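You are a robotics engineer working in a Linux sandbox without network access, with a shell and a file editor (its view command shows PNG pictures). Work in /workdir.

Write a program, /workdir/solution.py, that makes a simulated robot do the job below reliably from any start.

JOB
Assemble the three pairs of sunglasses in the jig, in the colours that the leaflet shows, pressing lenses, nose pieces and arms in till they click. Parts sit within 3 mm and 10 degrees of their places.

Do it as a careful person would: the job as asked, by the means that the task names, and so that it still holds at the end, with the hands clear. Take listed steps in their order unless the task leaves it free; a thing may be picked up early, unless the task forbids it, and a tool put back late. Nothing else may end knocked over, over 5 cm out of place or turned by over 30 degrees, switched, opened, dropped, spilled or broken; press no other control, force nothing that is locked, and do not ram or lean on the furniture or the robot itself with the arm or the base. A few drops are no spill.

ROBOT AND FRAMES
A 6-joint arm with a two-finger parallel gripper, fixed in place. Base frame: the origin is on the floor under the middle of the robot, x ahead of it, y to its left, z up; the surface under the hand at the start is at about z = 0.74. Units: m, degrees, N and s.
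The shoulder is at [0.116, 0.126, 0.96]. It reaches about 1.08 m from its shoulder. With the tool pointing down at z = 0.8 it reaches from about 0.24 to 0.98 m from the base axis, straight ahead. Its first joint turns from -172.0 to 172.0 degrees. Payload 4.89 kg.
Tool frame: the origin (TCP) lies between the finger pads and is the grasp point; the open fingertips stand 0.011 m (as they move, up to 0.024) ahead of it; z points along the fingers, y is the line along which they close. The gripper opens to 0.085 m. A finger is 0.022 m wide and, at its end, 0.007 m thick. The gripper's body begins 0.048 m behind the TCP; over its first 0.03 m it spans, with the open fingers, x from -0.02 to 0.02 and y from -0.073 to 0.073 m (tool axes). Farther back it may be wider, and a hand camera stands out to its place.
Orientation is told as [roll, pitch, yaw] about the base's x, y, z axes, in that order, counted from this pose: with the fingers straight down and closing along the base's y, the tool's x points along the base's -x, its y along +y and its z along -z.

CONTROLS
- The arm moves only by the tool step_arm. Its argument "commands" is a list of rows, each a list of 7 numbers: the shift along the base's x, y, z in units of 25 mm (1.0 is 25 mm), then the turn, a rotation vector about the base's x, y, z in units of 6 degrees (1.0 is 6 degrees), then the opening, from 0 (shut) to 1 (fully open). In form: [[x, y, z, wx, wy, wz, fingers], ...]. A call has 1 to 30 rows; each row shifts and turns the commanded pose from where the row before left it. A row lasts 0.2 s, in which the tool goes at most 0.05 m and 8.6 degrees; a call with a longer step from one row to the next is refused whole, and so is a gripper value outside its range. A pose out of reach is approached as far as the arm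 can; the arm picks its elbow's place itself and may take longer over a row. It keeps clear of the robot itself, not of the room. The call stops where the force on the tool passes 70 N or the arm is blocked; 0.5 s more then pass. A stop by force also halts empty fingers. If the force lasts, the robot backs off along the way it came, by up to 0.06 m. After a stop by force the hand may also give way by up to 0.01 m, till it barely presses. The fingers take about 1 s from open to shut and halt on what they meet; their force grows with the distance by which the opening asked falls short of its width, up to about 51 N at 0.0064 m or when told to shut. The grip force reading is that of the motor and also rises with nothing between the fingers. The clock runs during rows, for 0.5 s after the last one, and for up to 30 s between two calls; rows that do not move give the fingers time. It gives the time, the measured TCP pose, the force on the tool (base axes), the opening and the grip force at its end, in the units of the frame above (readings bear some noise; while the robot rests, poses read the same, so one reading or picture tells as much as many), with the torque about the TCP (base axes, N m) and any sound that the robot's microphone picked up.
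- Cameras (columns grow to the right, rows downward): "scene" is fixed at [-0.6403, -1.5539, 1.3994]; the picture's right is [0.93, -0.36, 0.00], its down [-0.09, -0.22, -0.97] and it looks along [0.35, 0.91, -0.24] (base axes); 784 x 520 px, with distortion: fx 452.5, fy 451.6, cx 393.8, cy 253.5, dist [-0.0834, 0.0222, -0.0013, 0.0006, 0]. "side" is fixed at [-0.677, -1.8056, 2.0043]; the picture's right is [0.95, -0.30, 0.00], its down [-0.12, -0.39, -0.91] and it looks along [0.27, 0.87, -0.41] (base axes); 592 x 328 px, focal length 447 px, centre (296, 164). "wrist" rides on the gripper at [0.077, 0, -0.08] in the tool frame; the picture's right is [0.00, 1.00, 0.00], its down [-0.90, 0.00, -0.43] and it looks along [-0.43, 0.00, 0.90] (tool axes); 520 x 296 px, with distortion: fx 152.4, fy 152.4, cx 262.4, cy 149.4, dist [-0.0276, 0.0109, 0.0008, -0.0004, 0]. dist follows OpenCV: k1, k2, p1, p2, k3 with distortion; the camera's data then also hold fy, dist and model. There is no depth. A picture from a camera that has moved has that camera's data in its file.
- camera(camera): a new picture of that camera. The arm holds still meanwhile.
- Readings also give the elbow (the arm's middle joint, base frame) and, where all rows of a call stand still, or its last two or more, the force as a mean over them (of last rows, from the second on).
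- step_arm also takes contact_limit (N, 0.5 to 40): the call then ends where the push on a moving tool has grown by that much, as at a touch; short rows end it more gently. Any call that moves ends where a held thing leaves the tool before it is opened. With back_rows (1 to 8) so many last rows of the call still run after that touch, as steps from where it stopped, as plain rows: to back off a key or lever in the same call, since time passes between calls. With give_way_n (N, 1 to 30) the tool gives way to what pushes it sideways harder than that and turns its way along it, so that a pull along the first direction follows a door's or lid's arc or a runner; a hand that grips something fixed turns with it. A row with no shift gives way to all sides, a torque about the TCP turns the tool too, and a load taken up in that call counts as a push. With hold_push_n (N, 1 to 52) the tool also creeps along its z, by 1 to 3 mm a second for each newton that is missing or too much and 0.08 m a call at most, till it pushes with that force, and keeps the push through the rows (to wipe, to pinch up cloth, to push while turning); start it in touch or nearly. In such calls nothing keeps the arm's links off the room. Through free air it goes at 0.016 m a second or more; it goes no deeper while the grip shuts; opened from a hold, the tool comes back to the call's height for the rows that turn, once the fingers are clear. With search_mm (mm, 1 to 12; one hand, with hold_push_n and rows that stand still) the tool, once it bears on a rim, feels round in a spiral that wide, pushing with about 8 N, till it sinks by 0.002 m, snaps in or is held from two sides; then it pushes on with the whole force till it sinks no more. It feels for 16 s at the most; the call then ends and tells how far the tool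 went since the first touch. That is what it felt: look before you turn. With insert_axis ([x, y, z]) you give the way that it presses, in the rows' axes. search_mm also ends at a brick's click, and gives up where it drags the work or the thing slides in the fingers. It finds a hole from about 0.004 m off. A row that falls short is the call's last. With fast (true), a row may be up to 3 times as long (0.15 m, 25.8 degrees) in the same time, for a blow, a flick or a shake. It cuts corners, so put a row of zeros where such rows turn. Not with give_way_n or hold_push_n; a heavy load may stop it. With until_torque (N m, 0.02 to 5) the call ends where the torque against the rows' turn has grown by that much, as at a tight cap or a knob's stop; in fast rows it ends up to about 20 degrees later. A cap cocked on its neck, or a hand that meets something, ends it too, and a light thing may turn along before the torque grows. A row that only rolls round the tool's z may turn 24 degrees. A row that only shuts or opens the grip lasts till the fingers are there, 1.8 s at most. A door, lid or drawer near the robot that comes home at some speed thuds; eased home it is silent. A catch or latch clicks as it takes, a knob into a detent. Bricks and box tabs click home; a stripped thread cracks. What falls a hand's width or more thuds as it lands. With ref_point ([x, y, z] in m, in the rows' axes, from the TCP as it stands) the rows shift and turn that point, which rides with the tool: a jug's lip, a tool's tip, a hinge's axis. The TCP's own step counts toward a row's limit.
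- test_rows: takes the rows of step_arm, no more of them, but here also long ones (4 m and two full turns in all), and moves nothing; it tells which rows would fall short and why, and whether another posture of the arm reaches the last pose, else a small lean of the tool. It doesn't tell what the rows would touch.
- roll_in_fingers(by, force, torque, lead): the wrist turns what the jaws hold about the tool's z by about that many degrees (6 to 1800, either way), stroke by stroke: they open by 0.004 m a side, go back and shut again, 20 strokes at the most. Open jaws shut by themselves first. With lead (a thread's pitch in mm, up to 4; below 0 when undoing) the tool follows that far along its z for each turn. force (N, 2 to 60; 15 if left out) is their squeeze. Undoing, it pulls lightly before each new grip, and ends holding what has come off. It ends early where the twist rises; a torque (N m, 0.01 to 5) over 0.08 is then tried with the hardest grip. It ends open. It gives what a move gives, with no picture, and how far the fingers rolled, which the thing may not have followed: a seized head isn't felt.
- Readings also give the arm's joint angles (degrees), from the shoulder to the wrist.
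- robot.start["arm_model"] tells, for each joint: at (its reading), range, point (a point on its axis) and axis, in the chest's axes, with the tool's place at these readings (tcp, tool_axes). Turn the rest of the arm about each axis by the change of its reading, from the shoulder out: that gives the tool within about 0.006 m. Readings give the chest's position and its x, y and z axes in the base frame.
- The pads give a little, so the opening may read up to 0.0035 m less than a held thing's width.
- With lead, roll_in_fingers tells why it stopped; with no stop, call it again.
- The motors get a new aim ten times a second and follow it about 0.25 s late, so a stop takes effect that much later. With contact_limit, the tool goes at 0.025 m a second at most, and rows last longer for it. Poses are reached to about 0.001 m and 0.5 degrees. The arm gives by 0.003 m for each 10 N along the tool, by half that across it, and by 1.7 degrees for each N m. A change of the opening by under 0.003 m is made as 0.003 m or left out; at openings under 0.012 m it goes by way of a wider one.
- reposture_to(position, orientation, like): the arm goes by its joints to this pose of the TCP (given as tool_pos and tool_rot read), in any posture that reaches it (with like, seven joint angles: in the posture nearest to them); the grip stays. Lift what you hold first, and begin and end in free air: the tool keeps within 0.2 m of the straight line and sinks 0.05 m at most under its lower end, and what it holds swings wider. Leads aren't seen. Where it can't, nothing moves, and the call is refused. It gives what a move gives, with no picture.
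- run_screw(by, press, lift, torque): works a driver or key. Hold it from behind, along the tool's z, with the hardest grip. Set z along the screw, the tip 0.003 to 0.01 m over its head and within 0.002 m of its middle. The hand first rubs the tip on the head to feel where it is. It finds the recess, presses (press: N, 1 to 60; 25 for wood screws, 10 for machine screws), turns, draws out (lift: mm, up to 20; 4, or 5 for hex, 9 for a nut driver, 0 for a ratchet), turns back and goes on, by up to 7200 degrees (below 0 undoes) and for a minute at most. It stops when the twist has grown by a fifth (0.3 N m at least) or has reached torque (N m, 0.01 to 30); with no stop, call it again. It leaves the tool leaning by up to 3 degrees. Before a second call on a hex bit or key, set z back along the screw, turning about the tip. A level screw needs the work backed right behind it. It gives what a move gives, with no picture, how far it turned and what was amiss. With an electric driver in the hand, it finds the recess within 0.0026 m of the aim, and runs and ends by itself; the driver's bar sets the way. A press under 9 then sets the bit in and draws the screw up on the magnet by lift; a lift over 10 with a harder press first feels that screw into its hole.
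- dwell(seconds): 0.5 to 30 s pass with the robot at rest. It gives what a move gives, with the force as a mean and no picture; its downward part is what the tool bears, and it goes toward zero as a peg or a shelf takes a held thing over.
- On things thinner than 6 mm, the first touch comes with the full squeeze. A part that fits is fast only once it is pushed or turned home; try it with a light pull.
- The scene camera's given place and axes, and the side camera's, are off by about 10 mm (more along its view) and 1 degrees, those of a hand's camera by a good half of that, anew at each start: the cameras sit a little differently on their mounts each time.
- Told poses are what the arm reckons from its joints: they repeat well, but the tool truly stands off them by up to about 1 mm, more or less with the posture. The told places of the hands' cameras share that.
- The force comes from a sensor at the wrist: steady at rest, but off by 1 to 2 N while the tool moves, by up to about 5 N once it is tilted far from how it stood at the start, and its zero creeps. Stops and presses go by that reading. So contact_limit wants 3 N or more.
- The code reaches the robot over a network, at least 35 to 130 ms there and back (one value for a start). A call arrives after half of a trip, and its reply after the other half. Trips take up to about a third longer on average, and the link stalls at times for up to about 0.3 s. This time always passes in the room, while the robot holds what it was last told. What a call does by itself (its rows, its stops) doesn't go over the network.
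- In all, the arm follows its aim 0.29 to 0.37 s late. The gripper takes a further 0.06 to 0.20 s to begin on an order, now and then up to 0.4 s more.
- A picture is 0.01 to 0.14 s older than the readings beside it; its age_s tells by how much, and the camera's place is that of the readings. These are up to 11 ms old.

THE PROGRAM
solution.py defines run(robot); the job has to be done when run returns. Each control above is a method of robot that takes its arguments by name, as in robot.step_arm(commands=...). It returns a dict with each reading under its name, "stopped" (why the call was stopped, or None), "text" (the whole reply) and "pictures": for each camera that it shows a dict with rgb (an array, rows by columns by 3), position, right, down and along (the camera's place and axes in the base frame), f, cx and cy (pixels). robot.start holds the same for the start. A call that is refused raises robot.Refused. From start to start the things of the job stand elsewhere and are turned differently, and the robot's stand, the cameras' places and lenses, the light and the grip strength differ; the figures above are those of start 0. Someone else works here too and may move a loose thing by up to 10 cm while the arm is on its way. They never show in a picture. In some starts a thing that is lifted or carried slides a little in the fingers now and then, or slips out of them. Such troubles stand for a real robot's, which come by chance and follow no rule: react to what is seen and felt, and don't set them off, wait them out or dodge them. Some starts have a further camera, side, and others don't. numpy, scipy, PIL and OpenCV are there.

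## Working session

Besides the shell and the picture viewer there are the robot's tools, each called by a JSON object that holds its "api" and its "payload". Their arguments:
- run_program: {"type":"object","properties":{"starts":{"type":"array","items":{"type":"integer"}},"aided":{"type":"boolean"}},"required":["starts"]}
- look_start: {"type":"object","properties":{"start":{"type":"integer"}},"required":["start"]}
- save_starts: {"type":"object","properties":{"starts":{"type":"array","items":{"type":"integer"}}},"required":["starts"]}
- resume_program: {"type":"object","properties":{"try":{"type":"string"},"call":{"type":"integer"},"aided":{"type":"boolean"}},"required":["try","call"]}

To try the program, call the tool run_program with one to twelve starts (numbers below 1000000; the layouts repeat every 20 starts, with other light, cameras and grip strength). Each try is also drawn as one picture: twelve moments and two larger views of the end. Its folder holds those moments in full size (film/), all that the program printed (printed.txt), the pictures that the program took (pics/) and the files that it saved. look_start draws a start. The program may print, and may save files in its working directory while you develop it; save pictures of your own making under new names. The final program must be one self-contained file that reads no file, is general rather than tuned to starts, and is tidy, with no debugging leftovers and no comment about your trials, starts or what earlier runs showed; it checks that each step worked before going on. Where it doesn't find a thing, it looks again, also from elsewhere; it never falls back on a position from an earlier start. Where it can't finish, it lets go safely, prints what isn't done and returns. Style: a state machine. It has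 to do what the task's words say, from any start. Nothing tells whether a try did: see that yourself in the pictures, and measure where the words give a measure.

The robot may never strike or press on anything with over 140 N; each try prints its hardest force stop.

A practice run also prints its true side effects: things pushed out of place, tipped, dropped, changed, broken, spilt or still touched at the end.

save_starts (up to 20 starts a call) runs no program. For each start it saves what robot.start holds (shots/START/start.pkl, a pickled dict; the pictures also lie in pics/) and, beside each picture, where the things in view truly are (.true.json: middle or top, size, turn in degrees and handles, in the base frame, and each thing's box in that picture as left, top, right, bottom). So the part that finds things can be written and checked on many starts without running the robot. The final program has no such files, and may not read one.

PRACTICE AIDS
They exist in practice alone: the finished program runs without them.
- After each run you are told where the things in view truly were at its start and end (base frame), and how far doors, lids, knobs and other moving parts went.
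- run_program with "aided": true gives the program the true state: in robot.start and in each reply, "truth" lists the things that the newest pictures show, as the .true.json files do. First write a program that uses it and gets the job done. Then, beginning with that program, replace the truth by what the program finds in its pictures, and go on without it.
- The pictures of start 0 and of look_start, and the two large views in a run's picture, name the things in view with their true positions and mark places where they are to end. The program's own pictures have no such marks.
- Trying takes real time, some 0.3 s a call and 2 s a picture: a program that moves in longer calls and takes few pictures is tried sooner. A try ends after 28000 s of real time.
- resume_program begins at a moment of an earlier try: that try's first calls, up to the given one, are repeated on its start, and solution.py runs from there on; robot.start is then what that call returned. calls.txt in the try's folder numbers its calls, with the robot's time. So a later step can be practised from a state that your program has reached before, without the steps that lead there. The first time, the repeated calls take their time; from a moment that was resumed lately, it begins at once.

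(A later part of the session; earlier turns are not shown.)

View /workdir/v/a.png

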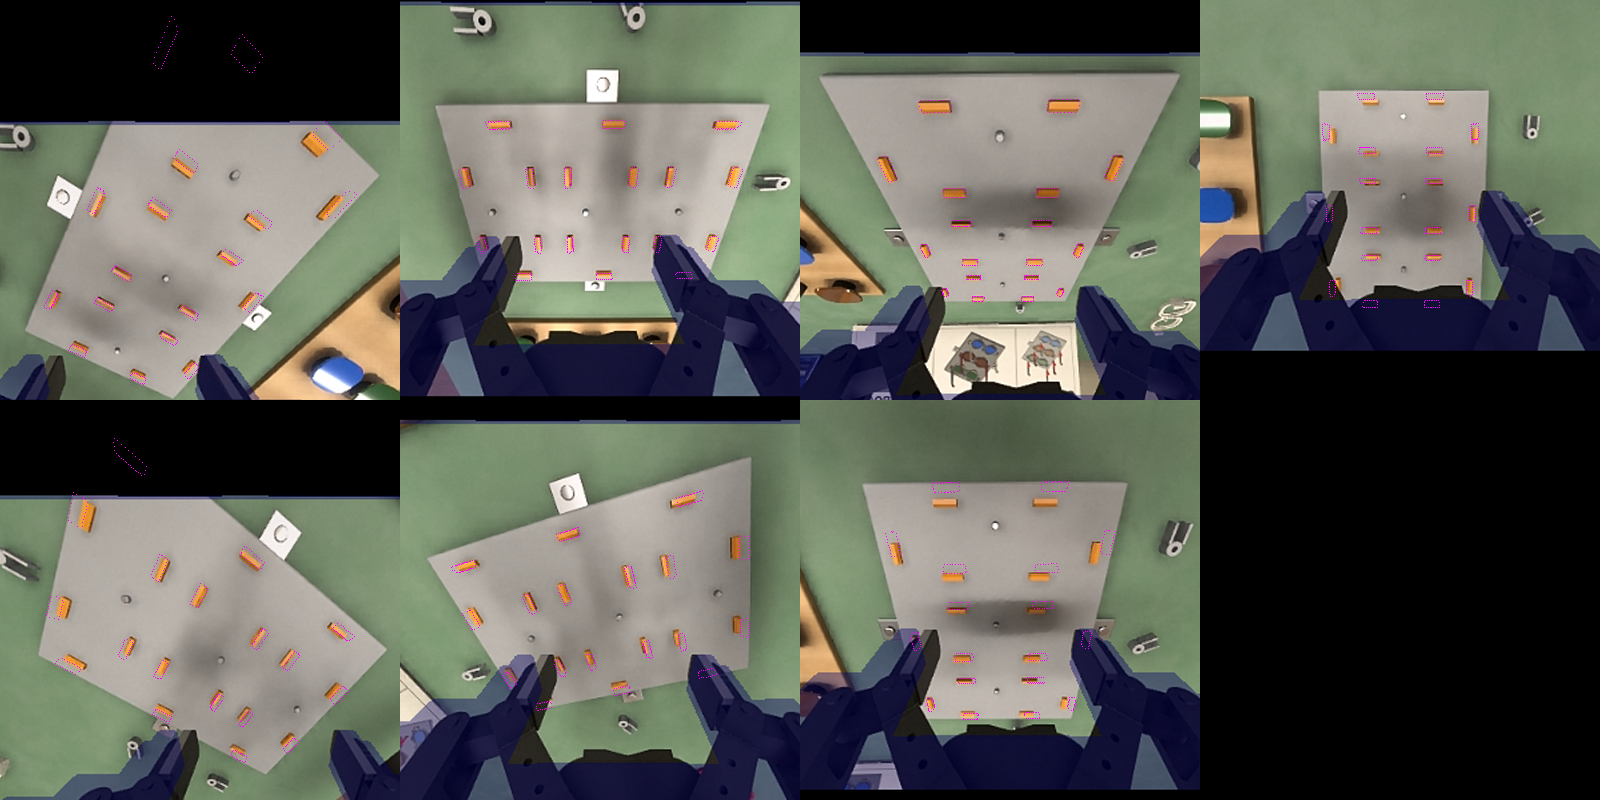

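```bash
cd /workdir && wc -l src/*.py && cat src/00_head.py src/20_vision.py src/25_fixtures.py
```

```text
   101 src/00_head.py
   230 src/10_shapes.py
   315 src/20_vision.py
    60 src/25_fixtures.py
    37 src/27_leaflet.py
   173 src/30_hand.py
   381 src/40_kinds.py
   255 src/50_bench.py
   517 src/60_machine.py
  2069 total
"""Assembles three pairs of sunglasses in a jig, in the colours that the leaflet shows.

Lengths are in millimetres, angles in degrees and forces in newtons. A pose is a 4 x 4 matrix
in the robot's base frame. Everything is found with the wrist camera, by fitting the outlines
of simple solids to the edges in its pictures. The state machine is the class Assembly.
"""
import contextlib
import copy
import functools
import itertools
import re
from dataclasses import dataclass, field

import cv2
import numpy as np
from scipy import ndimage
from scipy.optimize import linprog
from scipy.spatial.distance import cdist
from scipy.spatial.transform import Rotation


class Setback(Exception):
    """A step did not work out; the state machine decides how to go on."""


class NoRoom(Setback):
    """A move was not begun, as the hand would not get through."""


# ---------------------------------------------------------------- poses

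def shift(x=0.0, y=0.0, z=0.0):
    pose = np.eye(4)
    pose[:3, 3] = x, y, z
    return pose


def turn(x=0.0, y=0.0, z=0.0):
    """The turn by a rotation vector."""
    pose = np.eye(4)
    pose[:3, :3] = cv2.Rodrigues(np.radians([x, y, z]))[0]
    return pose


def moved(pose, change):
    """The pose shifted and turned by six numbers, in its own axes."""
    return pose @ shift(*change[:3]) @ turn(*change[3:6])


def inverse(pose):
    return np.linalg.inv(pose)


def apply(pose, points):
    return np.asarray(points, float) @ pose[:3, :3].T + pose[:3, 3]


def place_of(pose):
    return pose[:3, 3].copy()


def placed(pose, place):
    """The same orientation at another place."""
    return shift(*(place - pose[:3, 3])) @ pose


def at_height(pose, z):
    return shift(z=z - pose[2, 3]) @ pose


def yaw_of(pose):
    return np.degrees(np.arctan2(-pose[0, 1], pose[1, 1]))


def tilt_of(pose):
    return np.degrees(np.arccos(min(1.0, abs(pose[2, 2]))))


def turn_between(start, end):
    """The rotation vector, in base axes, that leads from one orientation to the other."""
    return Rotation.from_matrix(end[:3, :3] @ start[:3, :3].T).as_rotvec(degrees=True)


def apart(one, other):
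    """The level distance between two poses."""
    return np.linalg.norm(one[:2, 3] - other[:2, 3])


def wrapped(angle, period=360.0):
    return (angle + period / 2) % period - period / 2


def unit(vectors):
    return vectors / (np.linalg.norm(vectors, axis=-1, keepdims=True) + 1e-9)


def downward(x, y, z, yaw=0.0, pitch=0.0):
    """A tool pose with the fingers down; a negative pitch swings them away from the camera."""
    return shift(x, y, z) @ turn(z=yaw) @ turn(y=180 + pitch)


# ---------------------------------------------------------------- pictures

def fingertip_reach(opening):
    """How far the fingertips stand ahead of the TCP."""
    return np.interp(opening, [0, 12, 20, 35, 38, 50, 60, 85],
                     [23.9, 24.2, 24.0, 23.0, 22.6, 20.8, 18.7, 10.8])


def hand_boxes(opening):
    """The gripper as boxes (x0, x1, y0, y1, z0, z1) in the tool frame."""
    inner, tip = opening / 2, fingertip_reach(opening)
    half = [(-11, 11, inner, inner + 7.3, tip - 38, tip),
            (-8, 8, inner + 7, inner + 13, tip - 38, tip - 5.5),
            (-14, 14, inner + 2, inner + 24, tip - 62, tip - 32),
            (-18, 18, inner + 2, inner + 34, -48, tip - 44),
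            (-20, 20, 0, 73, -75, -46)]
    return [(x0, x1, side * y0, side * y1, z0, z1)
            for x0, x1, y0, y1, z0, z1 in half for side in SIDES]


def box_corners(boxes):
    ends = np.array(list(itertools.product((0, 1), repeat=3)))
    return np.reshape(boxes, (-1, 3, 2))[:, range(3), ends]


class View:
    """A picture of the wrist camera and the pose from which it was taken."""

    def __init__(self, picture, tool, opening, correction):
        self.rgb = np.asarray(picture["rgb"], np.float32)
        self.focal = np.array([picture["f"], picture.get("fy", picture["f"])])
        self.centre = np.array([picture["cx"], picture["cy"]])
        self.distortion = np.array(picture.get("dist", np.zeros(5)), float)
        self.told = shift(*np.array(picture["position"]) * 1000)
        axes = np.array([picture["right"], picture["down"], picture["along"]]).T
        self.told[:3, :3] = Rotation.from_matrix(axes).as_matrix()
        self.tool, self.opening = tool, opening
        self.correct(correction)

    def correct(self, correction):
        """Sets the camera's true pose, and marks the pixels that the gripper leaves free."""
        self.pose = self.told @ correction
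        self.free = np.zeros(self.rgb.shape[:2], np.float32)
        self.free[3:-2, 2:-2] = 1
        for corners in box_corners(hand_boxes(self.opening)):
            self.cover(apply(self.tool, corners))
        return self

    def cover(self, corners):
        """Leaves out the pixels behind a convex body."""
        hull = cv2.convexHull(np.round(self.project(corners)).astype(np.int32))
        cv2.fillConvexPoly(self.free, hull, 0)
        cv2.polylines(self.free, [hull], True, 0, 3)

    def discount(self, points):
        """Gives less weight to the pixels along edges that are known to be of something else."""
        known = np.zeros_like(self.free)
        for pixel in np.round(self.project(points)).astype(int).tolist():
            cv2.circle(known, pixel, 2, 0.5, -1)
        self.free = np.minimum(self.free, 1 - known)

    def project(self, points, camera=None):
        camera = self.pose if camera is None else camera
        local = (points - camera[:3, 3]) @ camera[:3, :3]
        depth = np.maximum(local[..., 2], 5.0)
        x, y = local[..., 0] / depth, local[..., 1] / depth
        k1, k2, p1, p2, k3 = self.distortion
        r2 = np.minimum(x * x + y * y, 5.0)
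        gain = 1 + r2 * (k1 + r2 * (k2 + r2 * k3))
        bent = np.stack([x * gain + 2 * p1 * x * y + p2 * (r2 + 2 * x * x),
                         y * gain + 2 * p2 * x * y + p1 * (r2 + 2 * y * y)], -1)
        return self.centre + self.focal * bent

    def tinted(self, tint, others):
        """The same view, showing only how much of a tint each pixel has that the others lack."""
        _, sizes, axes = np.linalg.svd(unit(np.array(others)), full_matrices=False)
        own = tint - axes[sizes > 0.1].T @ axes[sizes > 0.1] @ tint
        view, share = copy.copy(self), np.maximum(100 * self.rgb @ own / (own @ own), 0)
        view.rgb = np.dstack(3 * [share.astype(np.float32)])
        view.free = self.free * ~ndimage.binary_dilation(self.rgb.max(2) > 240, iterations=3)
        return view

    def eye(self, pose):
        """The camera's place in the axes of a pose."""
        return apply(inverse(pose), place_of(self.pose))

    def fingertips(self):
        return self.tool @ shift(z=fingertip_reach(self.opening) - 3)

    def colours(self, pixels, interpolation=cv2.INTER_LINEAR):
        grid = pixels.astype(np.float32).reshape(-1, pixels.shape[-2], 2)
        colours = cv2.remap(self.rgb, grid, None, interpolation, borderMode=cv2.BORDER_REPLICATE)
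        return colours.reshape(*pixels.shape[:-1], 3)

    def weights(self, pixels):
        rows, columns = self.free.shape
        cells = np.round(pixels).astype(int)
        return self.free[cells[..., 1].clip(0, rows - 1), cells[..., 0].clip(0, columns - 1)]

    def shows(self, pixels):
        return self.weights(pixels) > 0


# ---------------------------------------------------------------- fitting solids to edges

class Trace:
    """The picture's edges that lie next to the outline of a solid at a supposed pose."""

    STEP = 0.25

    def __init__(self, view, edges, pose, reach):
        points, directions = edges
        pixels = view.project(apply(pose, points))
        ahead = view.project(apply(pose, points + 0.1 * directions))
        shown = view.shows(pixels)
        self.view, self.points = view, points[shown]
        self.normals = unit(ahead - pixels)[shown][:, ::-1] * [1, -1]
        self.pixels, self.strength = pixels[shown], view.weights(pixels[shown])
        if shown.any():
            self.snap_to_edges(reach)

    def snap_to_edges(self, reach):
        offsets = np.arange(-reach - 1.5, reach + 1.51, self.STEP)
        across = self.pixels[:, None] + self.normals[:, None] * offsets[:, None]
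        along = self.normals[:, None, ::-1] * [0.6, -0.6]
        profile = sum(self.view.colours(across + k * along, cv2.INTER_CUBIC)
                      for k in (-1, 0, 1)) / 3
        slope = ndimage.gaussian_filter1d(profile, 0.5 / self.STEP, axis=1, order=1) / self.STEP
        slope = np.linalg.norm(slope, axis=2)
        peaks = (slope > np.roll(slope, 1, 1)) & (slope >= np.roll(slope, -1, 1))
        appeal = np.sqrt(slope) * peaks * (abs(offsets) <= reach) / (1 + (offsets / reach) ** 2)
        each, best = np.arange(len(slope)), appeal.argmax(1).clip(1, len(offsets) - 2)
        before, top, after = (slope[each, best + k] for k in (-1, 0, 1))
        fraction = (0.5 * (after - before) / np.maximum(2 * top - before - after, 1e-6)).clip(-1, 1)
        self.pixels = self.pixels + self.normals * (offsets[best] + fraction * self.STEP)[:, None]
        self.strength *= (appeal.max(1) > 0) * top ** 2 / (top ** 2 + 6.0 ** 2)

    def misses(self, pose, camera=None):
        """By how many pixels each point of the outline misses its edge."""
        pixels = self.view.project(apply(pose, self.points), camera)
        return ((pixels - self.pixels) * self.normals).sum(1)

    def support(self, pose):
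        return self.strength / (1 + (self.misses(pose) / 0.7) ** 4)


def robust_solve(misses, strength, start, spread, scale):
    """Gauss-Newton with outliers weighted down; spread tells how far each number may be from 0."""
    values, free = start.copy(), np.flatnonzero(spread)
    prior = np.diag(1 / np.asarray(spread, float)[free] ** 2)
    first = misses(values)
    jacobian = np.array([misses(values + 0.02 * np.eye(len(values))[k]) - first
                         for k in free]).T / 0.02
    for _ in range(6):
        error = first + jacobian @ (values - start)[free]
        weighted = jacobian.T * strength / (1 + (error / scale) ** 2) ** 2
        values[free] -= np.linalg.solve(weighted @ jacobian + prior,
                                        weighted @ error + prior @ values[free])
    return values


@dataclass
class Sighting:
    pose: np.ndarray
    quality: float          # the share of the outline that the pictures confirm


LEVEL = (20, 20, 0, 0, 0, 20)
AFLOAT = (20, 20, 20, 0, 0, 20)
LOOSE = (20, 20, 20, 30, 30, 20)
STEADY = (1, 1, 0, 0, 0, 1)
WIDE, CLOSE, FINE = (6, 4, 3, 2, 1.5), (3, 2, 1.5, 1.5), (2, 1.5)       # reaches, in pixels


def fit(solid, guess, views, spread=LEVEL, reaches=(4, 3, 2, 1.5), axes=None):
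    """Moves a solid from a guessed pose until its outline lies on the edges in the views.

    spread tells how far it may shift and turn in the given axes, by default those of the base.
    """
    axes = shift(*guess[:3, 3]) if axes is None else axes
    offset, change, pose, traced = inverse(axes) @ guess, np.zeros(6), guess, None
    for reach in reaches:
        if traced is None or abs(change - traced).max() > 2:
            edges = [solid.edges_from(view.eye(pose)) for view in views]
            traced = change
        traces = [Trace(view, shown, pose, reach) for view, shown in zip(views, edges)]

        def misses(values):
            return np.concatenate([trace.misses(moved(axes, values) @ offset) for trace in traces])

        strength = np.concatenate([trace.strength for trace in traces])
        change = robust_solve(misses, strength, change, spread, 0.6 * reach)
        pose = moved(axes, change) @ offset
    support = np.concatenate([trace.support(pose) for trace in traces])
    expected = sum(len(points) for points, _ in edges)
    return Sighting(pose, support.sum() / max(len(support), 0.35 * expected, 1))


def edge_map(view, grid):
    """The edges on a grid of points, as complex numbers whose angle is twice their direction."""
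    pixels = view.project(grid)
    plan = cv2.GaussianBlur(view.colours(pixels), (0, 0), 0.7)
    down, right = np.gradient(plan, axis=(0, 1))
    edges = ((right + 1j * down) ** 2).sum(2)
    edges *= view.weights(pixels) / (abs(edges) + 7.0 ** 2)
    return cv2.GaussianBlur(np.dstack([edges.real, edges.imag]).astype(np.float32), (0, 0), 0.7)


def match(edges, cells, directions, margin):
    """How well an outline agrees with an edge map, wherever it is put within the map's margin."""
    cells = np.round(cells).astype(int) + margin
    doubled = -(directions[:, :2] @ [1, 1j]) ** 2 / len(cells)
    pattern = np.zeros((2 * margin + 1, 2 * margin + 1, 2), np.float32)
    np.add.at(pattern, (cells[:, 1], cells[:, 0]), np.c_[doubled.real, doubled.imag])
    return cv2.matchTemplate(edges, pattern, cv2.TM_CCORR)


def search(solid, view, around, span, cell, yaws, roll=0):
    """Likely poses of a solid in the x-y plane of a pose, up to span (x, y) away from it."""
    points, directions = solid.plan(roll)
    margin = int(np.linalg.norm(points[:, :2], axis=1).max() / cell) + 2
    xs, ys = (cell * np.arange(-(half // cell) - margin, half // cell + margin + 1)
              for half in span)
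    grid = np.stack(np.broadcast_arrays(xs, ys[:, None], solid.face), -1)
    edges = edge_map(view, apply(around, grid))
    best_score, best_yaw = -1.0, 0.0
    for yaw in yaws:
        turned = turn(z=yaw)
        score = match(edges, apply(turned, points) / cell, apply(turned, directions), margin)
        best_yaw = np.where(score > best_score, yaw, best_yaw)
        best_score = np.maximum(score, best_score)
    peaks = (best_score == ndimage.maximum_filter(best_score, 9)) & (best_score > 0.15)
    centred = shift(*-apply(turn(y=roll), solid.middle)[:2]) @ turn(y=roll)
    return [Sighting(around @ shift(xs[column + margin], ys[row + margin])
                     @ turn(z=best_yaw[row, column]) @ centred, best_score[row, column])
            for row, column in np.argwhere(peaks)]


def search_space(solid, views, spot, span, turns):
    """For each turn of a small solid, its likeliest place around a spot by all the views."""
    margin, rises = int(solid.radius) + 1, np.arange(-10, 11, 2)
    steps = np.arange(-span - margin, span + margin + 1)
    maps = [edge_map(view, spot + np.stack(np.broadcast_arrays(steps, steps[:, None], 0), -1))
            for view in views]
    for turned in turns:
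        pose, score = turned @ shift(*-solid.middle), 0
        for view, edges in zip(views, maps):
            points, directions = solid.edges_from(view.eye(shift(*spot) @ pose))
            x, y, z = place_of(view.pose) - spot
            cast = np.array([[1, 0], [0, 1], [-x / z, -y / z]])
            level = match(edges, (apply(pose, points) @ cast).clip(-margin, margin),
                          unit(apply(turned, directions) @ cast), margin)
            score += np.array([np.roll(level, (round(rise * y / z), round(rise * x / z)), (0, 1))
                               for rise in rises]) / len(views)
        layer, row, column = np.unravel_index(score.argmax(), score.shape)
        yield Sighting(shift(*spot + [column - span, row - span, rises[layer]]) @ pose, score.max())


def leading(sightings, count):
    """The poses of the best sightings."""
    return [seen.pose for seen in sorted(sightings, key=lambda seen: -seen.quality)[:count]]


def best_fit(solid, guesses, views, spread=LEVEL, reaches=(4, 3, 2, 1.5)):
    fits = [fit(solid, guess, views, spread, reaches) for guess in guesses]
    return max(fits, key=lambda sighting: sighting.quality, default=Sighting(np.eye(4), 0.0))


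# ---------------------------------------------------------------- colours

# Red, green and blue as shares of those of the jig's grey plate.
PLASTICS = {"white": (1.05, 1.05, 0.95), "red": (0.7, 0.25, 0.23), "black": (0.24, 0.25, 0.22)}
TINTS = {"blue": (0.26, 0.53, 1.1), "brown": (0.6, 0.36, 0.17), "green": (0.27, 0.5, 0.28)}


def colour_at(points, views, percentile=35):
    """The colour that the views show at these points, leaving out glints."""
    samples = [np.full(3, 255.0)]
    for view in views:
        pixels = view.project(points)
        samples.append(view.colours(pixels)[view.shows(pixels)])
    return np.percentile(np.vstack(samples), percentile, axis=0)


def colour_gap(colour, other):
    """How unlike two colours are; hue counts for more than brightness."""
    ratio = np.log((np.asarray(colour) + 0.03) / (np.asarray(other) + 0.03))
    return np.linalg.norm(ratio - 0.6 * ratio.mean())


def colour_name(colour, palette):
    return min(palette, key=lambda name: colour_gap(colour, palette[name]), default="")


def has_hue(colour, model):
    """Whether a colour is the model's, only lighter or darker and a little more or less vivid."""
    hue, wanted = (logs - logs.mean() for logs in np.log(np.add([colour, model], 0.03)))
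    vividness = np.clip(hue @ wanted / (wanted @ wanted + 1e-9), 0.7, 1.6)
    return np.linalg.norm(hue - vividness * wanted) < 0.19


def shading(solid, pose, view, grey):
    """How well a picture follows the shades of a grey solid, and how far it is from grey there."""
    facing = solid.exposure(solid.bearing(view.eye(pose)))
    pixels = view.project(apply(pose, solid.skin[facing > 0]))
    probes = pixels[::3]
    blur = np.exp(-cdist(probes, pixels, "sqeuclidean") / 1.3) * facing[facing > 0]
    cover = blur.sum(1)
    inner = (cover > 0.75 * np.percentile(cover, 80)) & view.shows(probes)
    if inner.sum() < 10:
        return 0.0, 0.0
    expected = (blur @ solid.shades(pose[2, :3])[facing > 0] / cover)[inner]
    colours = view.colours(probes[inner]) / grey
    agreement = unit(expected - expected.mean()) @ unit(colours.mean(1) - colours.mean())
    return agreement, np.log(colours + 0.1).std(1).mean()
# ---------------------------------------------------------------- the jig and the camera's mount

def sight_jig(view, table):
    ahead = shift(view.tool[0, 3] + 80, view.tool[1, 3], table)
    found = search(PLATE, view, ahead, (280, 280), 4.0, range(-90, 90, 3))
    plates = [fit(PLATE, guess, [view], AFLOAT).pose for guess in leading(found, 4)]
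    return best_fit(LOCATORS, [plate @ turn(z=yaw) for plate in plates for yaw in (0, 180)],
                    [view], AFLOAT, FINE)


def sight_fixture(solid, views, jig):
    """The lens board or the rack; they stand in a row with the jig, to its right."""
    found = search(solid, views[-1], jig @ shift(y=-320), (70, 170), 3.0, range(-9, 10, 3))
    return best_fit(solid, leading(found, 4), views)


def sight_leaflet(views, jig):
    """The leaflet leans back on its stand, somewhere behind the jig."""
    found = [seen for x in range(120, 480, 14) for yaw in range(-32, 33, 4)
             for seen in search(LEAFLET, views[-1], jig @ shift(x) @ turn(z=yaw) @ ON_STAND,
                                (0, 240), 6.0, [0])]
    return best_fit(LEAFLET, leading(found, 5), views)


def left_edge(view, jig):
    """The y up to which the hand may go: where the table's colour ends, a wall may begin."""
    strips = [apply(jig, [[x, y, 0] for x in range(-150, 50, 5)]) for y in range(200, 900, 10)]
    colours = unit(np.array([colour_at(strip, [view]) for strip in strips]))
    alike = np.linalg.norm(colours - np.median(colours[:20], axis=0), axis=1) < 0.07
    return strips[np.flatnonzero(alike).max(initial=20)][:, 1].min() - 10


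def calibrate(views, jig):
    """Finds the camera's true place on the hand, and the jig's, whose height has been felt."""
    sightings = []
    for view in views:
        found = [seen for z in (-8, 0, 8)
                 for seen in search(LOCATORS, view, shift(z=z) @ jig, (30, 30), 2.0, [0])]
        sightings.append(best_fit(LOCATORS, leading(found, 2), [view], AFLOAT))
    shown = [(view, seen.pose) for view, seen in zip(views, sightings) if seen.quality > 0.4]
    if len(shown) < len(views) - 1:
        raise Setback("the jig doesn't show clearly")
    values = np.zeros(12)
    for scale in (50, 50, 1, 0.8):
        traces = [Trace(view, LOCATORS.edges_from(view.eye(pose)), pose, 1.5)
                  for view, pose in shown]

        def misses(numbers):
            return np.concatenate([
                trace.misses(moved(jig, numbers[6:]), moved(trace.view.told, numbers[:6]))
                for trace in traces])

        values = robust_solve(misses, np.concatenate([trace.strength for trace in traces]),
                              values, (20, 20, 20, 3, 3, 3) + LEVEL, scale)
        correction, found = moved(np.eye(4), values[:6]), moved(jig, values[6:])
        if scale <= 1:
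            shown = [(view.correct(correction), found) for view in views]
    if fit(LOCATORS, found, views, LEVEL, (1.5,)).quality < 0.5:
        raise Setback("the pictures of the jig don't agree")
    return correction, found
```

```bash
cd /workdir && cat src/60_machine.py
```

```text
# ---------------------------------------------------------------- the state machine

TRIES = 20                  # for each part, and for getting ready
SEARCHES = 3
NUDGES = 12
PRESS_FORCE = 54.0
SLIDING_FORCE = 21.0        # a nose piece that is pushed harder slides in the fingers
HOVER, REST_HOVER = 14.0, 20.0
INSPECTION_LOOKS = (260, 0, -5), (260, -70, -5)


@dataclass(eq=False)
class Task:
    kind: Kind
    colour: str
    nest: int
    seat: np.ndarray        # in the axes of the frame
    tries: int = 0
    last_held: int = 0      # the try in which its part was last in the fingers
    vain_searches: int = 0
    put_off: int = 0
    nudges: int = 0
    misses: list = field(default_factory=list)      # the grips that have not got hold of it
    fitted: Part = None
    done: bool = False

    def __str__(self):
        return f"{self.colour} {self.kind.name} of pair {self.nest + 1}".strip()

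    def lenience(self):
        """More while its part is missing, and less while what seems to be it can't be gripped."""
        return 0.06 * self.vain_searches or -0.04 * np.clip(self.tries - self.last_held - 4, 0, 3)

    def candidates(self, parts):
        return [part for part in parts
                if not part.fitted and (part.kind, part.colour()) == (self.kind, self.colour)]


class Assembly:
    """Each state is a method that does one step, checks it and returns the next state.

    Getting ready:  survey -> calibrate -> take_stock -> read_leaflet -> choose
    Each part:      choose -> locate -> plan -> pick -> gauge -> align -> set_in -> check -> choose
    No click yet:   set_in -> review -> (nudge -> review) -> press -> check
    Missing part:   choose -> search -> choose
    Awkward part:   plan -> put_off or rake -> choose; gauge -> set_aside -> choose
    Any Setback:    recover -> gauge, put_back or choose
    At the end:     choose -> inspect -> finish
    """

    def __init__(self, robot):
        self.robot, self.hand = robot, Hand(robot)
        self.bench = Bench(self.hand)
        self.tasks, self.frames, self.false_starts = [], {}, 0
        self.task = self.part = self.grip = self.held = self.seat = self.rest = self.lost_at = None
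        self.stuck = False

    def run(self):
        state = self.survey
        while state:
            try:
                state = state()
            except (Setback, self.robot.Refused) as trouble:
                print(f"{self.task or state.__name__}: {trouble}")
                state = self.finish if state == self.recover else self.recover

    # ---- getting ready

    def survey(self):
        """Finds the jig from high above, with the camera's mount as it is told."""
        hand, bench = self.hand, self.bench
        hand.asked, height = FULL_OPENING, bench.table + 280 + 15 * self.false_starts
        hand.glide(at_height(hand.aim, height))
        for x, y in itertools.product((560, 680), (-50, -300, 200)):
            hand.glide(downward(x, y, height))
            seen = sight_jig(hand.view(), bench.table)
            if seen.quality > 0.5:
                bench.jig = at_height(seen.pose, bench.table)
                return self.calibrate
        raise Setback("the jig is not to be seen")

    def calibrate(self):
        """Views the empty jig from all sides and feels its height."""
        hand, bench, views = self.hand, self.bench, []
        hand.glide(at_height(bench.jig @ downward(-40, 0, 0), hand.aim[2, 3]))
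        for x, z, yaw, pitch in ((-70, 90, -150, 0), (-20, 80, -90, 0), (-40, 90, 0, -25),
                                 (-40, 110, 0, 20), (-70, 90, 125, 0), (-20, 80, 75, 0),
                                 (-40, 70, 0, 0)):
            hand.glide(bench.jig @ downward(x, 0, z, yaw, pitch))
            views.append(hand.view())
        hand.grip(0)
        hand.glide(bench.jig @ pinch((-42, 0, PLATE_TOP + 12), 0, 0, 0))
        if not hand.feel([0, 0, -24]):
            raise Setback("the jig was not felt")
        bench.table = hand.pose[2, 3] - fingertip_reach(0) - PLATE_TOP
        hand.lift(50)
        hand.correction, bench.jig = calibrate(views, at_height(bench.jig, bench.table))
        hand.mount = inverse(views[-1].tool) @ views[-1].pose
        bench.grey = colour_at(apply(bench.jig, PLATE.body), views)
        return self.take_stock

    def take_stock(self):
        """Finds the leaflet, the table's edge, the rack, the lens board and all the parts."""
        hand, bench, views = self.hand, self.bench, []
        hand.asked = FULL_OPENING
        for pose in ((-40, -40, 220, 0, -45), (-10, 60, 200, -15, -40), (-60, 380, 250),
                     (-45, -200, 250), (-45, -300, 250)):
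            hand.glide(bench.jig @ shift(-10 * self.false_starts) @ downward(*pose))
            views.append(hand.view())
        seen = [sight_leaflet(views[1::-1], bench.jig), sight_fixture(BOARD, views[3:], bench.jig),
                sight_fixture(RACK, views[3:], bench.jig)]
        if min(sighting.quality for sighting in seen) < 0.45:
            raise Setback("the leaflet, the lens board or the rack is not to be seen")
        bench.leaflet, bench.board, bench.rack = (sighting.pose for sighting in seen)
        bench.left_edge = left_edge(views[2], bench.jig)
        for kind in (ARMS, LENSES, FRAMES, NOSES):
            bench.seek(kind, lambda parts: len(parts) >= len(NESTS) * len(kind.seats))
        return self.read_leaflet

    def read_leaflet(self):
        """Reads each pair's colours, and lists the work in the leaflet's order."""
        bench = self.bench
        view = bench.view_of(apply(bench.leaflet @ DRAWING_ON_PAGE, [15, 0, 0]),
                             125 + 8 * self.false_starts, yaw_of(bench.leaflet), -35)
        colours = read_colours(bench.leaflet, view)
        for kind, nest in itertools.product(KINDS, reversed(range(len(NESTS)))):
            colour = next((name for name in colours[nest] if name in kind.palette), "")
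            self.tasks += [Task(kind, colour, nest, seat) for seat in kind.seats]
        return self.choose

    # ---- one part

    def open_tasks(self):
        return [task for task in self.tasks
                if not task.done and task.tries < TRIES and task.vain_searches < SEARCHES
                and (task.kind is FRAMES or task.nest in self.frames)]

    def supplied(self, task, parts):
        """Whether there are parts for a task and for all that are like it."""
        like = [other for other in self.open_tasks()
                if (other.kind, other.colour) == (task.kind, task.colour)]
        return len(task.candidates(parts)) >= len(like)

    def rank(self, part):
        """What has fallen onto the jig is taken first; the rack is emptied from its near end."""
        if is_standing(part.pose):
            return part.pose[0, 3] + 1000 * (part.quality < part.kind.least_quality)
        return tilt_of(part.pose) / 100 - part.quality - 10 * self.bench.is_on_jig(part)

    def choose(self):
        """Takes the kinds in their order; a part for which there was no room waits for its like."""
        tasks, parts = self.open_tasks(), self.bench.parts
        if not tasks:
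            return self.inspect
        self.task = min(tasks, key=lambda task: (
            KINDS.index(task.kind), self.supplied(task, parts), -task.vain_searches, task.put_off,
            min(map(self.rank, task.candidates(parts)), default=0)))
        self.bench.lenience = self.task.lenience()
        return self.locate if self.supplied(self.task, parts) else self.search

    def search(self):
        """Looks for a part that is missing. Failing that, all of its kind are looked for anew."""
        bench, task = self.bench, self.task
        task.tries += 1
        if not bench.seek(task.kind, lambda parts: self.supplied(task, parts),
                          task.vain_searches, self.lost_at):
            print(f"{task}: it is not to be found")
            task.vain_searches += 1
            bench.forget([part for part in bench.loose(task.kind) if not is_standing(part.pose)])
        return self.choose

    def locate(self):
        """Looks closely at the handiest part."""
        likely = min(self.task.candidates(self.bench.parts), key=self.rank)
        self.lost_at = likely.middle()
        seen = self.task.candidates(self.bench.look_again(likely, self.task.tries))
        if not seen:
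            raise Setback("it is no longer where it was")
        self.part = min(seen, key=self.rank)
        return self.plan

    def frame_pose(self):
        frame = self.frames.get(self.task.nest)
        return frame.pose if frame else self.bench.jig @ NESTS[self.task.nest]

    def plan(self):
        """Chooses the best grip for which there is room, both here and where the part goes."""
        hand, bench, part, task = self.hand, self.bench, self.part, self.task
        bench.forget([task.fitted])
        rests = [rest for rest in part.kind.rests(bench, part) if bench.vacant(part, rest)]
        grips = {grip: grip.cost + hand.strain(part.pose @ grip.tool)
                 + 4 * sum(map(grip.resembles, task.misses))
                 for grip in part.kind.grips(part.pose)}
        least = np.inf
        for grip in sorted(grips, key=grips.get):
            if grips[grip] < least and bench.can_take(part, grip):
                if part.kind is NOSES and bench.is_on_jig(part):    # a slant may not show there
                    grip.direct = False
                goals = ([self.frame_pose() @ task.seat] if grip.direct
                         else [part.kind.lying(rest, grip.lie) for rest in rests])
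                for goal, yaw in itertools.product(goals, part.kind.symmetries):
                    leave = goal @ turn(z=yaw) @ grip.tool
                    above = shift(z=HOVER if grip.direct else REST_HOVER) @ leave
                    if (grips[grip] + hand.strain(leave) < least and hand.reaches(leave)
                            and bench.clear(above, grip.opening, 6.0, part)):
                        least, self.grip = grips[grip] + hand.strain(leave), grip
                        self.seat, self.rest = task.seat @ turn(z=yaw), goal @ turn(z=yaw)
        if least < np.inf:
            return self.pick
        print(f"{task}: there is no room to grip it")
        task.put_off, task.tries, part.quality = task.put_off + 1, task.tries + 1, part.quality / 2
        return self.put_off if task.put_off % 2 or is_standing(part.pose) else self.rake

    def put_off(self):
        """Makes sure of what is in the way of a part, and turns to others first."""
        for other in list(self.bench.parts):
            distance = min(apart(other.pose, self.part.pose), apart(other.pose, self.frame_pose()))
            if other is not self.part and not other.fitted and distance < 90:
                self.bench.look_again(other, self.task.put_off)
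        return self.choose

    def rake(self):
        """Drags a part that can't be gripped towards open ground, under the shut fingertips."""
        hand, bench, part, solid = self.hand, self.bench, self.part, self.part.kind.solid
        top = apply(part.pose, solid.body) + [0, 0, (solid.face - solid.floor) / 2]
        spots = top[np.linalg.norm(top - top.mean(0), axis=1).argsort()][::1 + len(top) // 12]
        ways = bench.ways_out(part)[:6]
        for way, spot, yaw in itertools.product(ways, spots, range(-135, 91, 45)):
            onto = pinch(spot, yaw, 0, 0)
            if all(hand.reaches(pose) and bench.clear(pose, 0, 0.3, part)
                   for pose in hand.path(onto, shift(*way) @ onto, 8.0)):
                hand.grip(0)
                bench.travel(shift(z=25) @ onto)
                hand.feel([0, 0, -30], 3.0)
                hand.wipe(way)
                hand.back_off(25)
                part.pose = shift(*0.7 * way) @ part.pose
                break
        return self.choose

    def pick(self):
        hand, part, grip = self.hand, self.part, self.grip
        self.lost_at = part.middle()
        hand.asked = max(grip.opening + 16, 30)
        self.bench.travel(part.pose @ grip.tool @ shift(z=-part.kind.lift))
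        if not is_standing(part.pose):
            seen = fit(part.kind.solid, part.pose, [hand.view()], STEADY, CLOSE)
            if seen.quality < 0.55 * part.quality:
                raise Setback("it is no longer where it was")
            part.pose = seen.pose
        take = part.pose @ grip.tool
        self.task.misses.append(grip.tool)
        hand.asked = grip.opening
        hand.glide(take @ shift(z=14 - part.kind.lift))
        touched = hand.feel((take @ shift(z=6.0 * grip.grounded) - hand.aim)[:3, 3], 4.0)
        if touched and (inverse(take) @ hand.pose)[2, 3] < -1.8:
            raise Setback("the fingers met something on the way in")
        hand.grip(grip.width - part.kind.squeeze)
        if not hand.holds(grip.width):
            raise Setback("the fingers missed it")
        held = inverse(hand.pose) @ part.pose
        self.held = shift(y=-(held @ grip.tool)[1, 3]) @ held @ turn(*grip.twist)
        self.stuck = False
        hand.lift(part.kind.lift)
        self.make_sure_it_is_held()
        self.task.misses.pop()
        self.task.last_held = self.task.tries
        return self.gauge

    def carry(self, goal):
        """Brings the held part to a pose."""
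        self.make_sure_it_is_held()
        self.bench.travel(goal @ inverse(self.held), self.part, self.held)
        self.make_sure_it_is_held()

    def make_sure_it_is_held(self):
        if not self.hand.holds(self.grip.width):
            raise Setback("it slipped out of the fingers")

    def gauge(self):
        """Measures how the part sits in the fingers; how far an arm hangs down is felt."""
        hand, bench, kind = self.hand, self.bench, self.part.kind
        if not self.grip.direct:
            return self.set_aside
        if kind is LENSES:
            return self.align
        if kind is ARMS:
            self.carry(placed(self.rest, apply(bench.jig, [-70, -127, 18])))
            if not hand.feel([0, 0, -30], 3.0):
                raise Setback("its end was not felt")
            self.held = inverse(hand.pose) @ at_height(hand.pose @ self.held, bench.table)
            hand.lift(20)
        seen = kind.sight_held(hand.view(), hand.pose @ self.held)
        if seen.quality > 0.3:
            self.held = inverse(hand.pose) @ seen.pose
        else:
            hand.grip(hand.asked)
        return self.align

    def set_aside(self):
        """Puts a part that was awkward to grip where it can be gripped squarely."""
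        hand, kind = self.hand, self.part.kind
        self.carry(shift(z=kind.lift - 8) @ self.rest)
        if is_standing(self.rest):
            view = hand.view()
            self.held = inverse(hand.pose) @ kind.sight_held(view, hand.pose @ self.held).pose
            rack = fit(RACK, self.bench.rack, [view], (1, 1, 0, 0, 0, 0.2), FINE).pose
            self.carry(shift(z=kind.lift - 10) @ rack @ inverse(self.bench.rack) @ self.rest)
        hand.feel([0, 0, -kind.lift], 3.0)
        for _ in range(4 * is_standing(self.rest)):
            if (hand.pose @ self.held - self.rest)[2, 3] > 12:
                hand.feel_round()
        if (hand.pose @ self.held - self.rest)[2, 3] > 12:
            raise Setback("it can't be set down")
        self.let_go()
        self.part.pose, self.part.quality = self.rest, 1.0
        self.task.tries += 1
        return self.choose

    def let_go(self):
        self.part.pose, self.held = self.hand.pose @ self.held, None
        self.lost_at = self.part.middle()
        self.hand.grip(max(self.grip.width + 6, 14))
        self.hand.glide(self.hand.aim @ shift(z=-self.part.kind.lift), 15.0)

    def plainest(self, view):
        """The view in which the part shows best over the jig: for a lens, that of its tint."""
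        if self.part.kind is not LENSES:
            return view
        grey, plastic = self.bench.grey, PLASTICS[self.frames[self.task.nest].colour()]
        return view.tinted(grey * TINTS[self.part.colour()], [grey, grey * plastic])

    def align(self):
        """Holds the part over its seat, and measures both in one picture."""
        hand, kind, frame = self.hand, self.part.kind, self.frames.get(self.task.nest)
        self.carry(shift(z=HOVER + 4 * (kind is ARMS)) @ self.frame_pose() @ self.seat)
        view = hand.view()
        if kind in (FRAMES, LENSES):
            seen = kind.sight_held(self.plainest(view), hand.pose @ self.held)
            self.held = inverse(hand.pose) @ seen.pose
        view.cover(apply(hand.pose @ self.held, kind.solid.points))
        if frame:
            for part in self.bench.parts:
                if part.fitted and part.kind is not FRAMES:
                    view.cover(apply(part.pose, part.kind.solid.points))
            nest = at_height(self.bench.jig @ NESTS[self.task.nest], frame.pose[2, 3])
            below = fit(FRAME, nest, [view], LEVEL, CLOSE)
            frame.pose = below.pose if below.quality > 0.4 else frame.pose
        else:
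            below = fit(LOCATORS, self.bench.jig, [view], (1, 1, 0, 0, 0, 0.2), FINE)
            self.bench.jig = below.pose if below.quality > 0.3 else self.bench.jig
        return self.set_in

    def set_in(self):
        """Lowers the part until it touches, trying beside that spot while it doesn't go in."""
        hand, kind = self.hand, self.part.kind
        goal, hand.clicked = self.frame_pose() @ self.seat, False
        beside = [(0, 0, 0)] * (7 if kind is LENSES else 2)
        if kind is not LENSES:
            beside += [apply(turn(z=angle), [radius, 0, 0])
                       for radius in (1.3, 2.6) for angle in (0, 180, 60, 240, 120, 300)]
        hand.glide(at_height(goal @ inverse(self.held), hand.aim[2, 3] - 4))
        for attempt, offset in enumerate(beside):
            if attempt:
                across = (shift(*offset) @ goal - hand.pose @ self.held)[:2, 3]
                hand.lift(3)
                hand.glide(shift(*0.6 * across) @ hand.aim)
            if not hand.feel([0, 0, -24], 3.0):
                raise Setback("its seat was not felt")
            if kind is not LENSES:
                hand.push(5, 12)
            miss = (hand.pose @ self.held - goal)[:3, 3]
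            if (np.linalg.norm(miss[:2]) < 0.45 + 0.08 * attempt if kind is LENSES
                    else hand.clicked or miss[2] < kind.detent + 1.5):
                break
        else:
            raise Setback("it doesn't go into its seat")
        if kind is LENSES:
            frame, plate = self.frames[self.task.nest], self.bench.table + PLATE_TOP
            felt = hand.pose[2, 3] - fingertip_reach(hand.opening) - RIM_TOP
            frame.pose = at_height(frame.pose, np.clip(felt, plate - 0.7, plate + 0.7))
        elif kind is NOSES and attempt < 2:
            hand.push(SLIDING_FORCE, miss[2] + 0.6)
        elif kind is ARMS:
            hand.push(PRESS_FORCE, 6)
            if not hand.clicked:
                raise Setback("it didn't click")
        self.let_go()
        return self.check if hand.clicked or kind is FRAMES else self.review

    def review(self):
        """Sees how the part has come to lie, for it may be pressed only if it lies in its seat."""
        hand, part, kind = self.hand, self.part, self.part.kind
        raised = shift(z=kind.detent) @ self.frame_pose() @ self.seat
        if kind is LENSES:
            hand.asked = 60
            hand.glide(raised @ self.grip.tool @ shift(z=-30))
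            view = self.plainest(hand.view())
            guesses = [raised] + leading(search(LENS_FACE, view, raised, (25, 25), *kind.raster), 2)
            seen = best_fit(LENS_FACE, guesses, [view], LEVEL, WIDE)
        else:
            views = [self.bench.view_of(place_of(raised), *look)
                     for look in kind.close_looks(raised)]
            guesses = [raised @ turn(z=yaw) for yaw in range(-36, 37, 6)]
            seen = best_fit(NOSE, guesses, views, (1, 1, 1, 1, 1, 5), FINE)
        askew = wrapped(yaw_of(seen.pose) - yaw_of(raised), 360 / len(kind.symmetries))
        part.pose = placed(raised @ turn(z=askew), place_of(seen.pose))
        if apart(part.pose, raised) < 3 and abs(askew) < kind.most_askew and not self.stuck:
            return self.press
        if kind is not LENSES or seen.quality < 0.3 or self.task.nudges >= NUDGES:
            raise Setback("it doesn't lie in its seat")
        return self.nudge

    def nudge(self):
        """Draws a lens home by its overhanging edge, or turns it under two fingertips."""
        hand, pose, goal = self.hand, self.part.pose, self.frame_pose() @ self.seat
        self.task.nudges, self.stuck = self.task.nudges + 1, False
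        spot, outward = LENSES.overhang(inverse(goal) @ pose)
        way = (apply(goal, spot) - apply(pose, spot)) * [1, 1, 0]
        ways = [(pose @ pinch(spot + [0, 0, 8], outward + yaw, 10 * side, 0, -11 * side), 0,
                 shift(*way + 1.5 * unit(way))) for yaw, side in ((0, 1), (180, -1))]
        ways += [(pose @ pinch((0, 0, 8), yaw, 0, LENSES.straddle), LENSES.straddle,
                  at_height(goal, pose[2, 3]) @ inverse(pose)) for yaw in (90, -90)]
        mostly_turned = abs(wrapped(yaw_of(pose) - yaw_of(goal))) > 3 * apart(pose, goal)
        if mostly_turned != (self.task.nudges % 3 == 0):    # each third time, the other way
            ways.reverse()
        for onto, opening, stroke in ways:
            if (self.bench.clear(onto, opening, 0.3, self.part)
                    and hand.reaches(onto) and hand.reaches(stroke @ onto)
                    and abs(hand.wrist_roll(stroke @ onto) - hand.wrist_roll(onto)) < 180):
                hand.grip(opening)
                hand.glide(shift(z=10) @ onto)
                hand.feel([0, 0, -22], 3.0)
                hand.move(shift(z=-1.6) @ hand.aim)
                hand.move(stroke @ hand.aim, 1.5)
                hand.back_off(14)
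                break
        return self.review

    def press(self):
        """Presses with the fingertips till it clicks, unless the part is felt to lie too high."""
        hand, kind = self.hand, self.part.kind
        onto = min((self.frame_pose() @ self.seat @ pinch((0, 0, kind.top), yaw, 0, kind.straddle)
                    for yaw in (90, -90)), key=lambda pose: abs(hand.wrist_roll(pose)))
        hand.grip(kind.straddle)
        self.bench.travel(shift(z=18) @ onto)
        hand.feel([0, 0, -22], 3.0)
        if (hand.pose - onto)[2, 3] < kind.detent + 1.5:
            hand.push(min(PRESS_FORCE, 36 + 6 * self.task.nudges), 5, kind.twists)
        hand.back_off(20)
        self.stuck = not hand.clicked
        return self.review if self.stuck else self.check

    def check(self):
        """A part that has clicked is home; a frame doesn't click, and must be seen in its nest."""
        task, part, pose = self.task, self.part, self.frame_pose() @ self.seat
        if part.kind is FRAMES:
            self.hand.grip(50)
            seen = fit(FRAME, pose, [self.hand.view()], STEADY, FINE)
            if seen.quality < 0.4 or apart(seen.pose, pose) > 2:
                raise Setback("it doesn't lie in its nest")
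            self.frames[task.nest], pose = part, seen.pose
        part.pose, part.fitted, task.fitted, task.done = pose, True, part, True
        self.lost_at = None
        return self.choose

    # ---- setbacks and the end

    def recover(self):
        """Gets the hand free, and goes on with the part if it is still held."""
        hand = self.hand
        if self.task is None:
            self.false_starts += 1
            hand.back_off(30)
            return self.survey if self.false_starts < TRIES and not self.tasks else self.finish
        self.task.tries += 1
        if self.held is not None and hand.holds(self.grip.width):
            hand.back_off(HOVER)
            return self.gauge if self.task.tries < TRIES else self.put_back
        if self.held is not None:
            self.lost_at = place_of(at_height(hand.pose, self.bench.table))
            self.bench.forget([self.part])
            self.held = None
        hand.grip(hand.opening + 6)
        hand.back_off(30)
        return self.choose

    def put_back(self):
        """Gives up on the held part, and sets it down where it was taken or else straight below."""
        with contextlib.suppress(Setback):
            self.carry(shift(z=self.part.kind.lift) @ self.part.pose)
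        self.hand.feel([0, 0, self.bench.table - self.hand.pose[2, 3]])
        self.let_go()
        return self.choose

    def inspect(self):
        """Looks the finished pairs over, and goes back for any part that is not in its place."""
        self.task, bench = None, self.bench
        views = [bench.view_of(apply(bench.jig, [0, 0, 40]), *look) for look in INSPECTION_LOOKS]
        for task in self.tasks:
            fits = (fit(task.kind.solid, task.fitted.pose, [view], STEADY, FINE) for view in views)
            if task.done and all(seen.quality < 0.3 for seen in fits):
                print(f"{task}: it is not in its place")
                task.done, task.tries = False, task.tries + 1
        return self.choose if self.open_tasks() else self.finish

    def finish(self):
        self.hand.back_off(max(0, self.bench.table + 280 - self.hand.pose[2, 3]))
        undone = [str(task) for task in self.tasks if not task.done]
        if self.tasks and not undone:
            print("All three pairs are assembled.")
        else:
            print("Not done:", ", ".join(undone) or "the whole job")


def run(robot):
    Assembly(robot).run()
```

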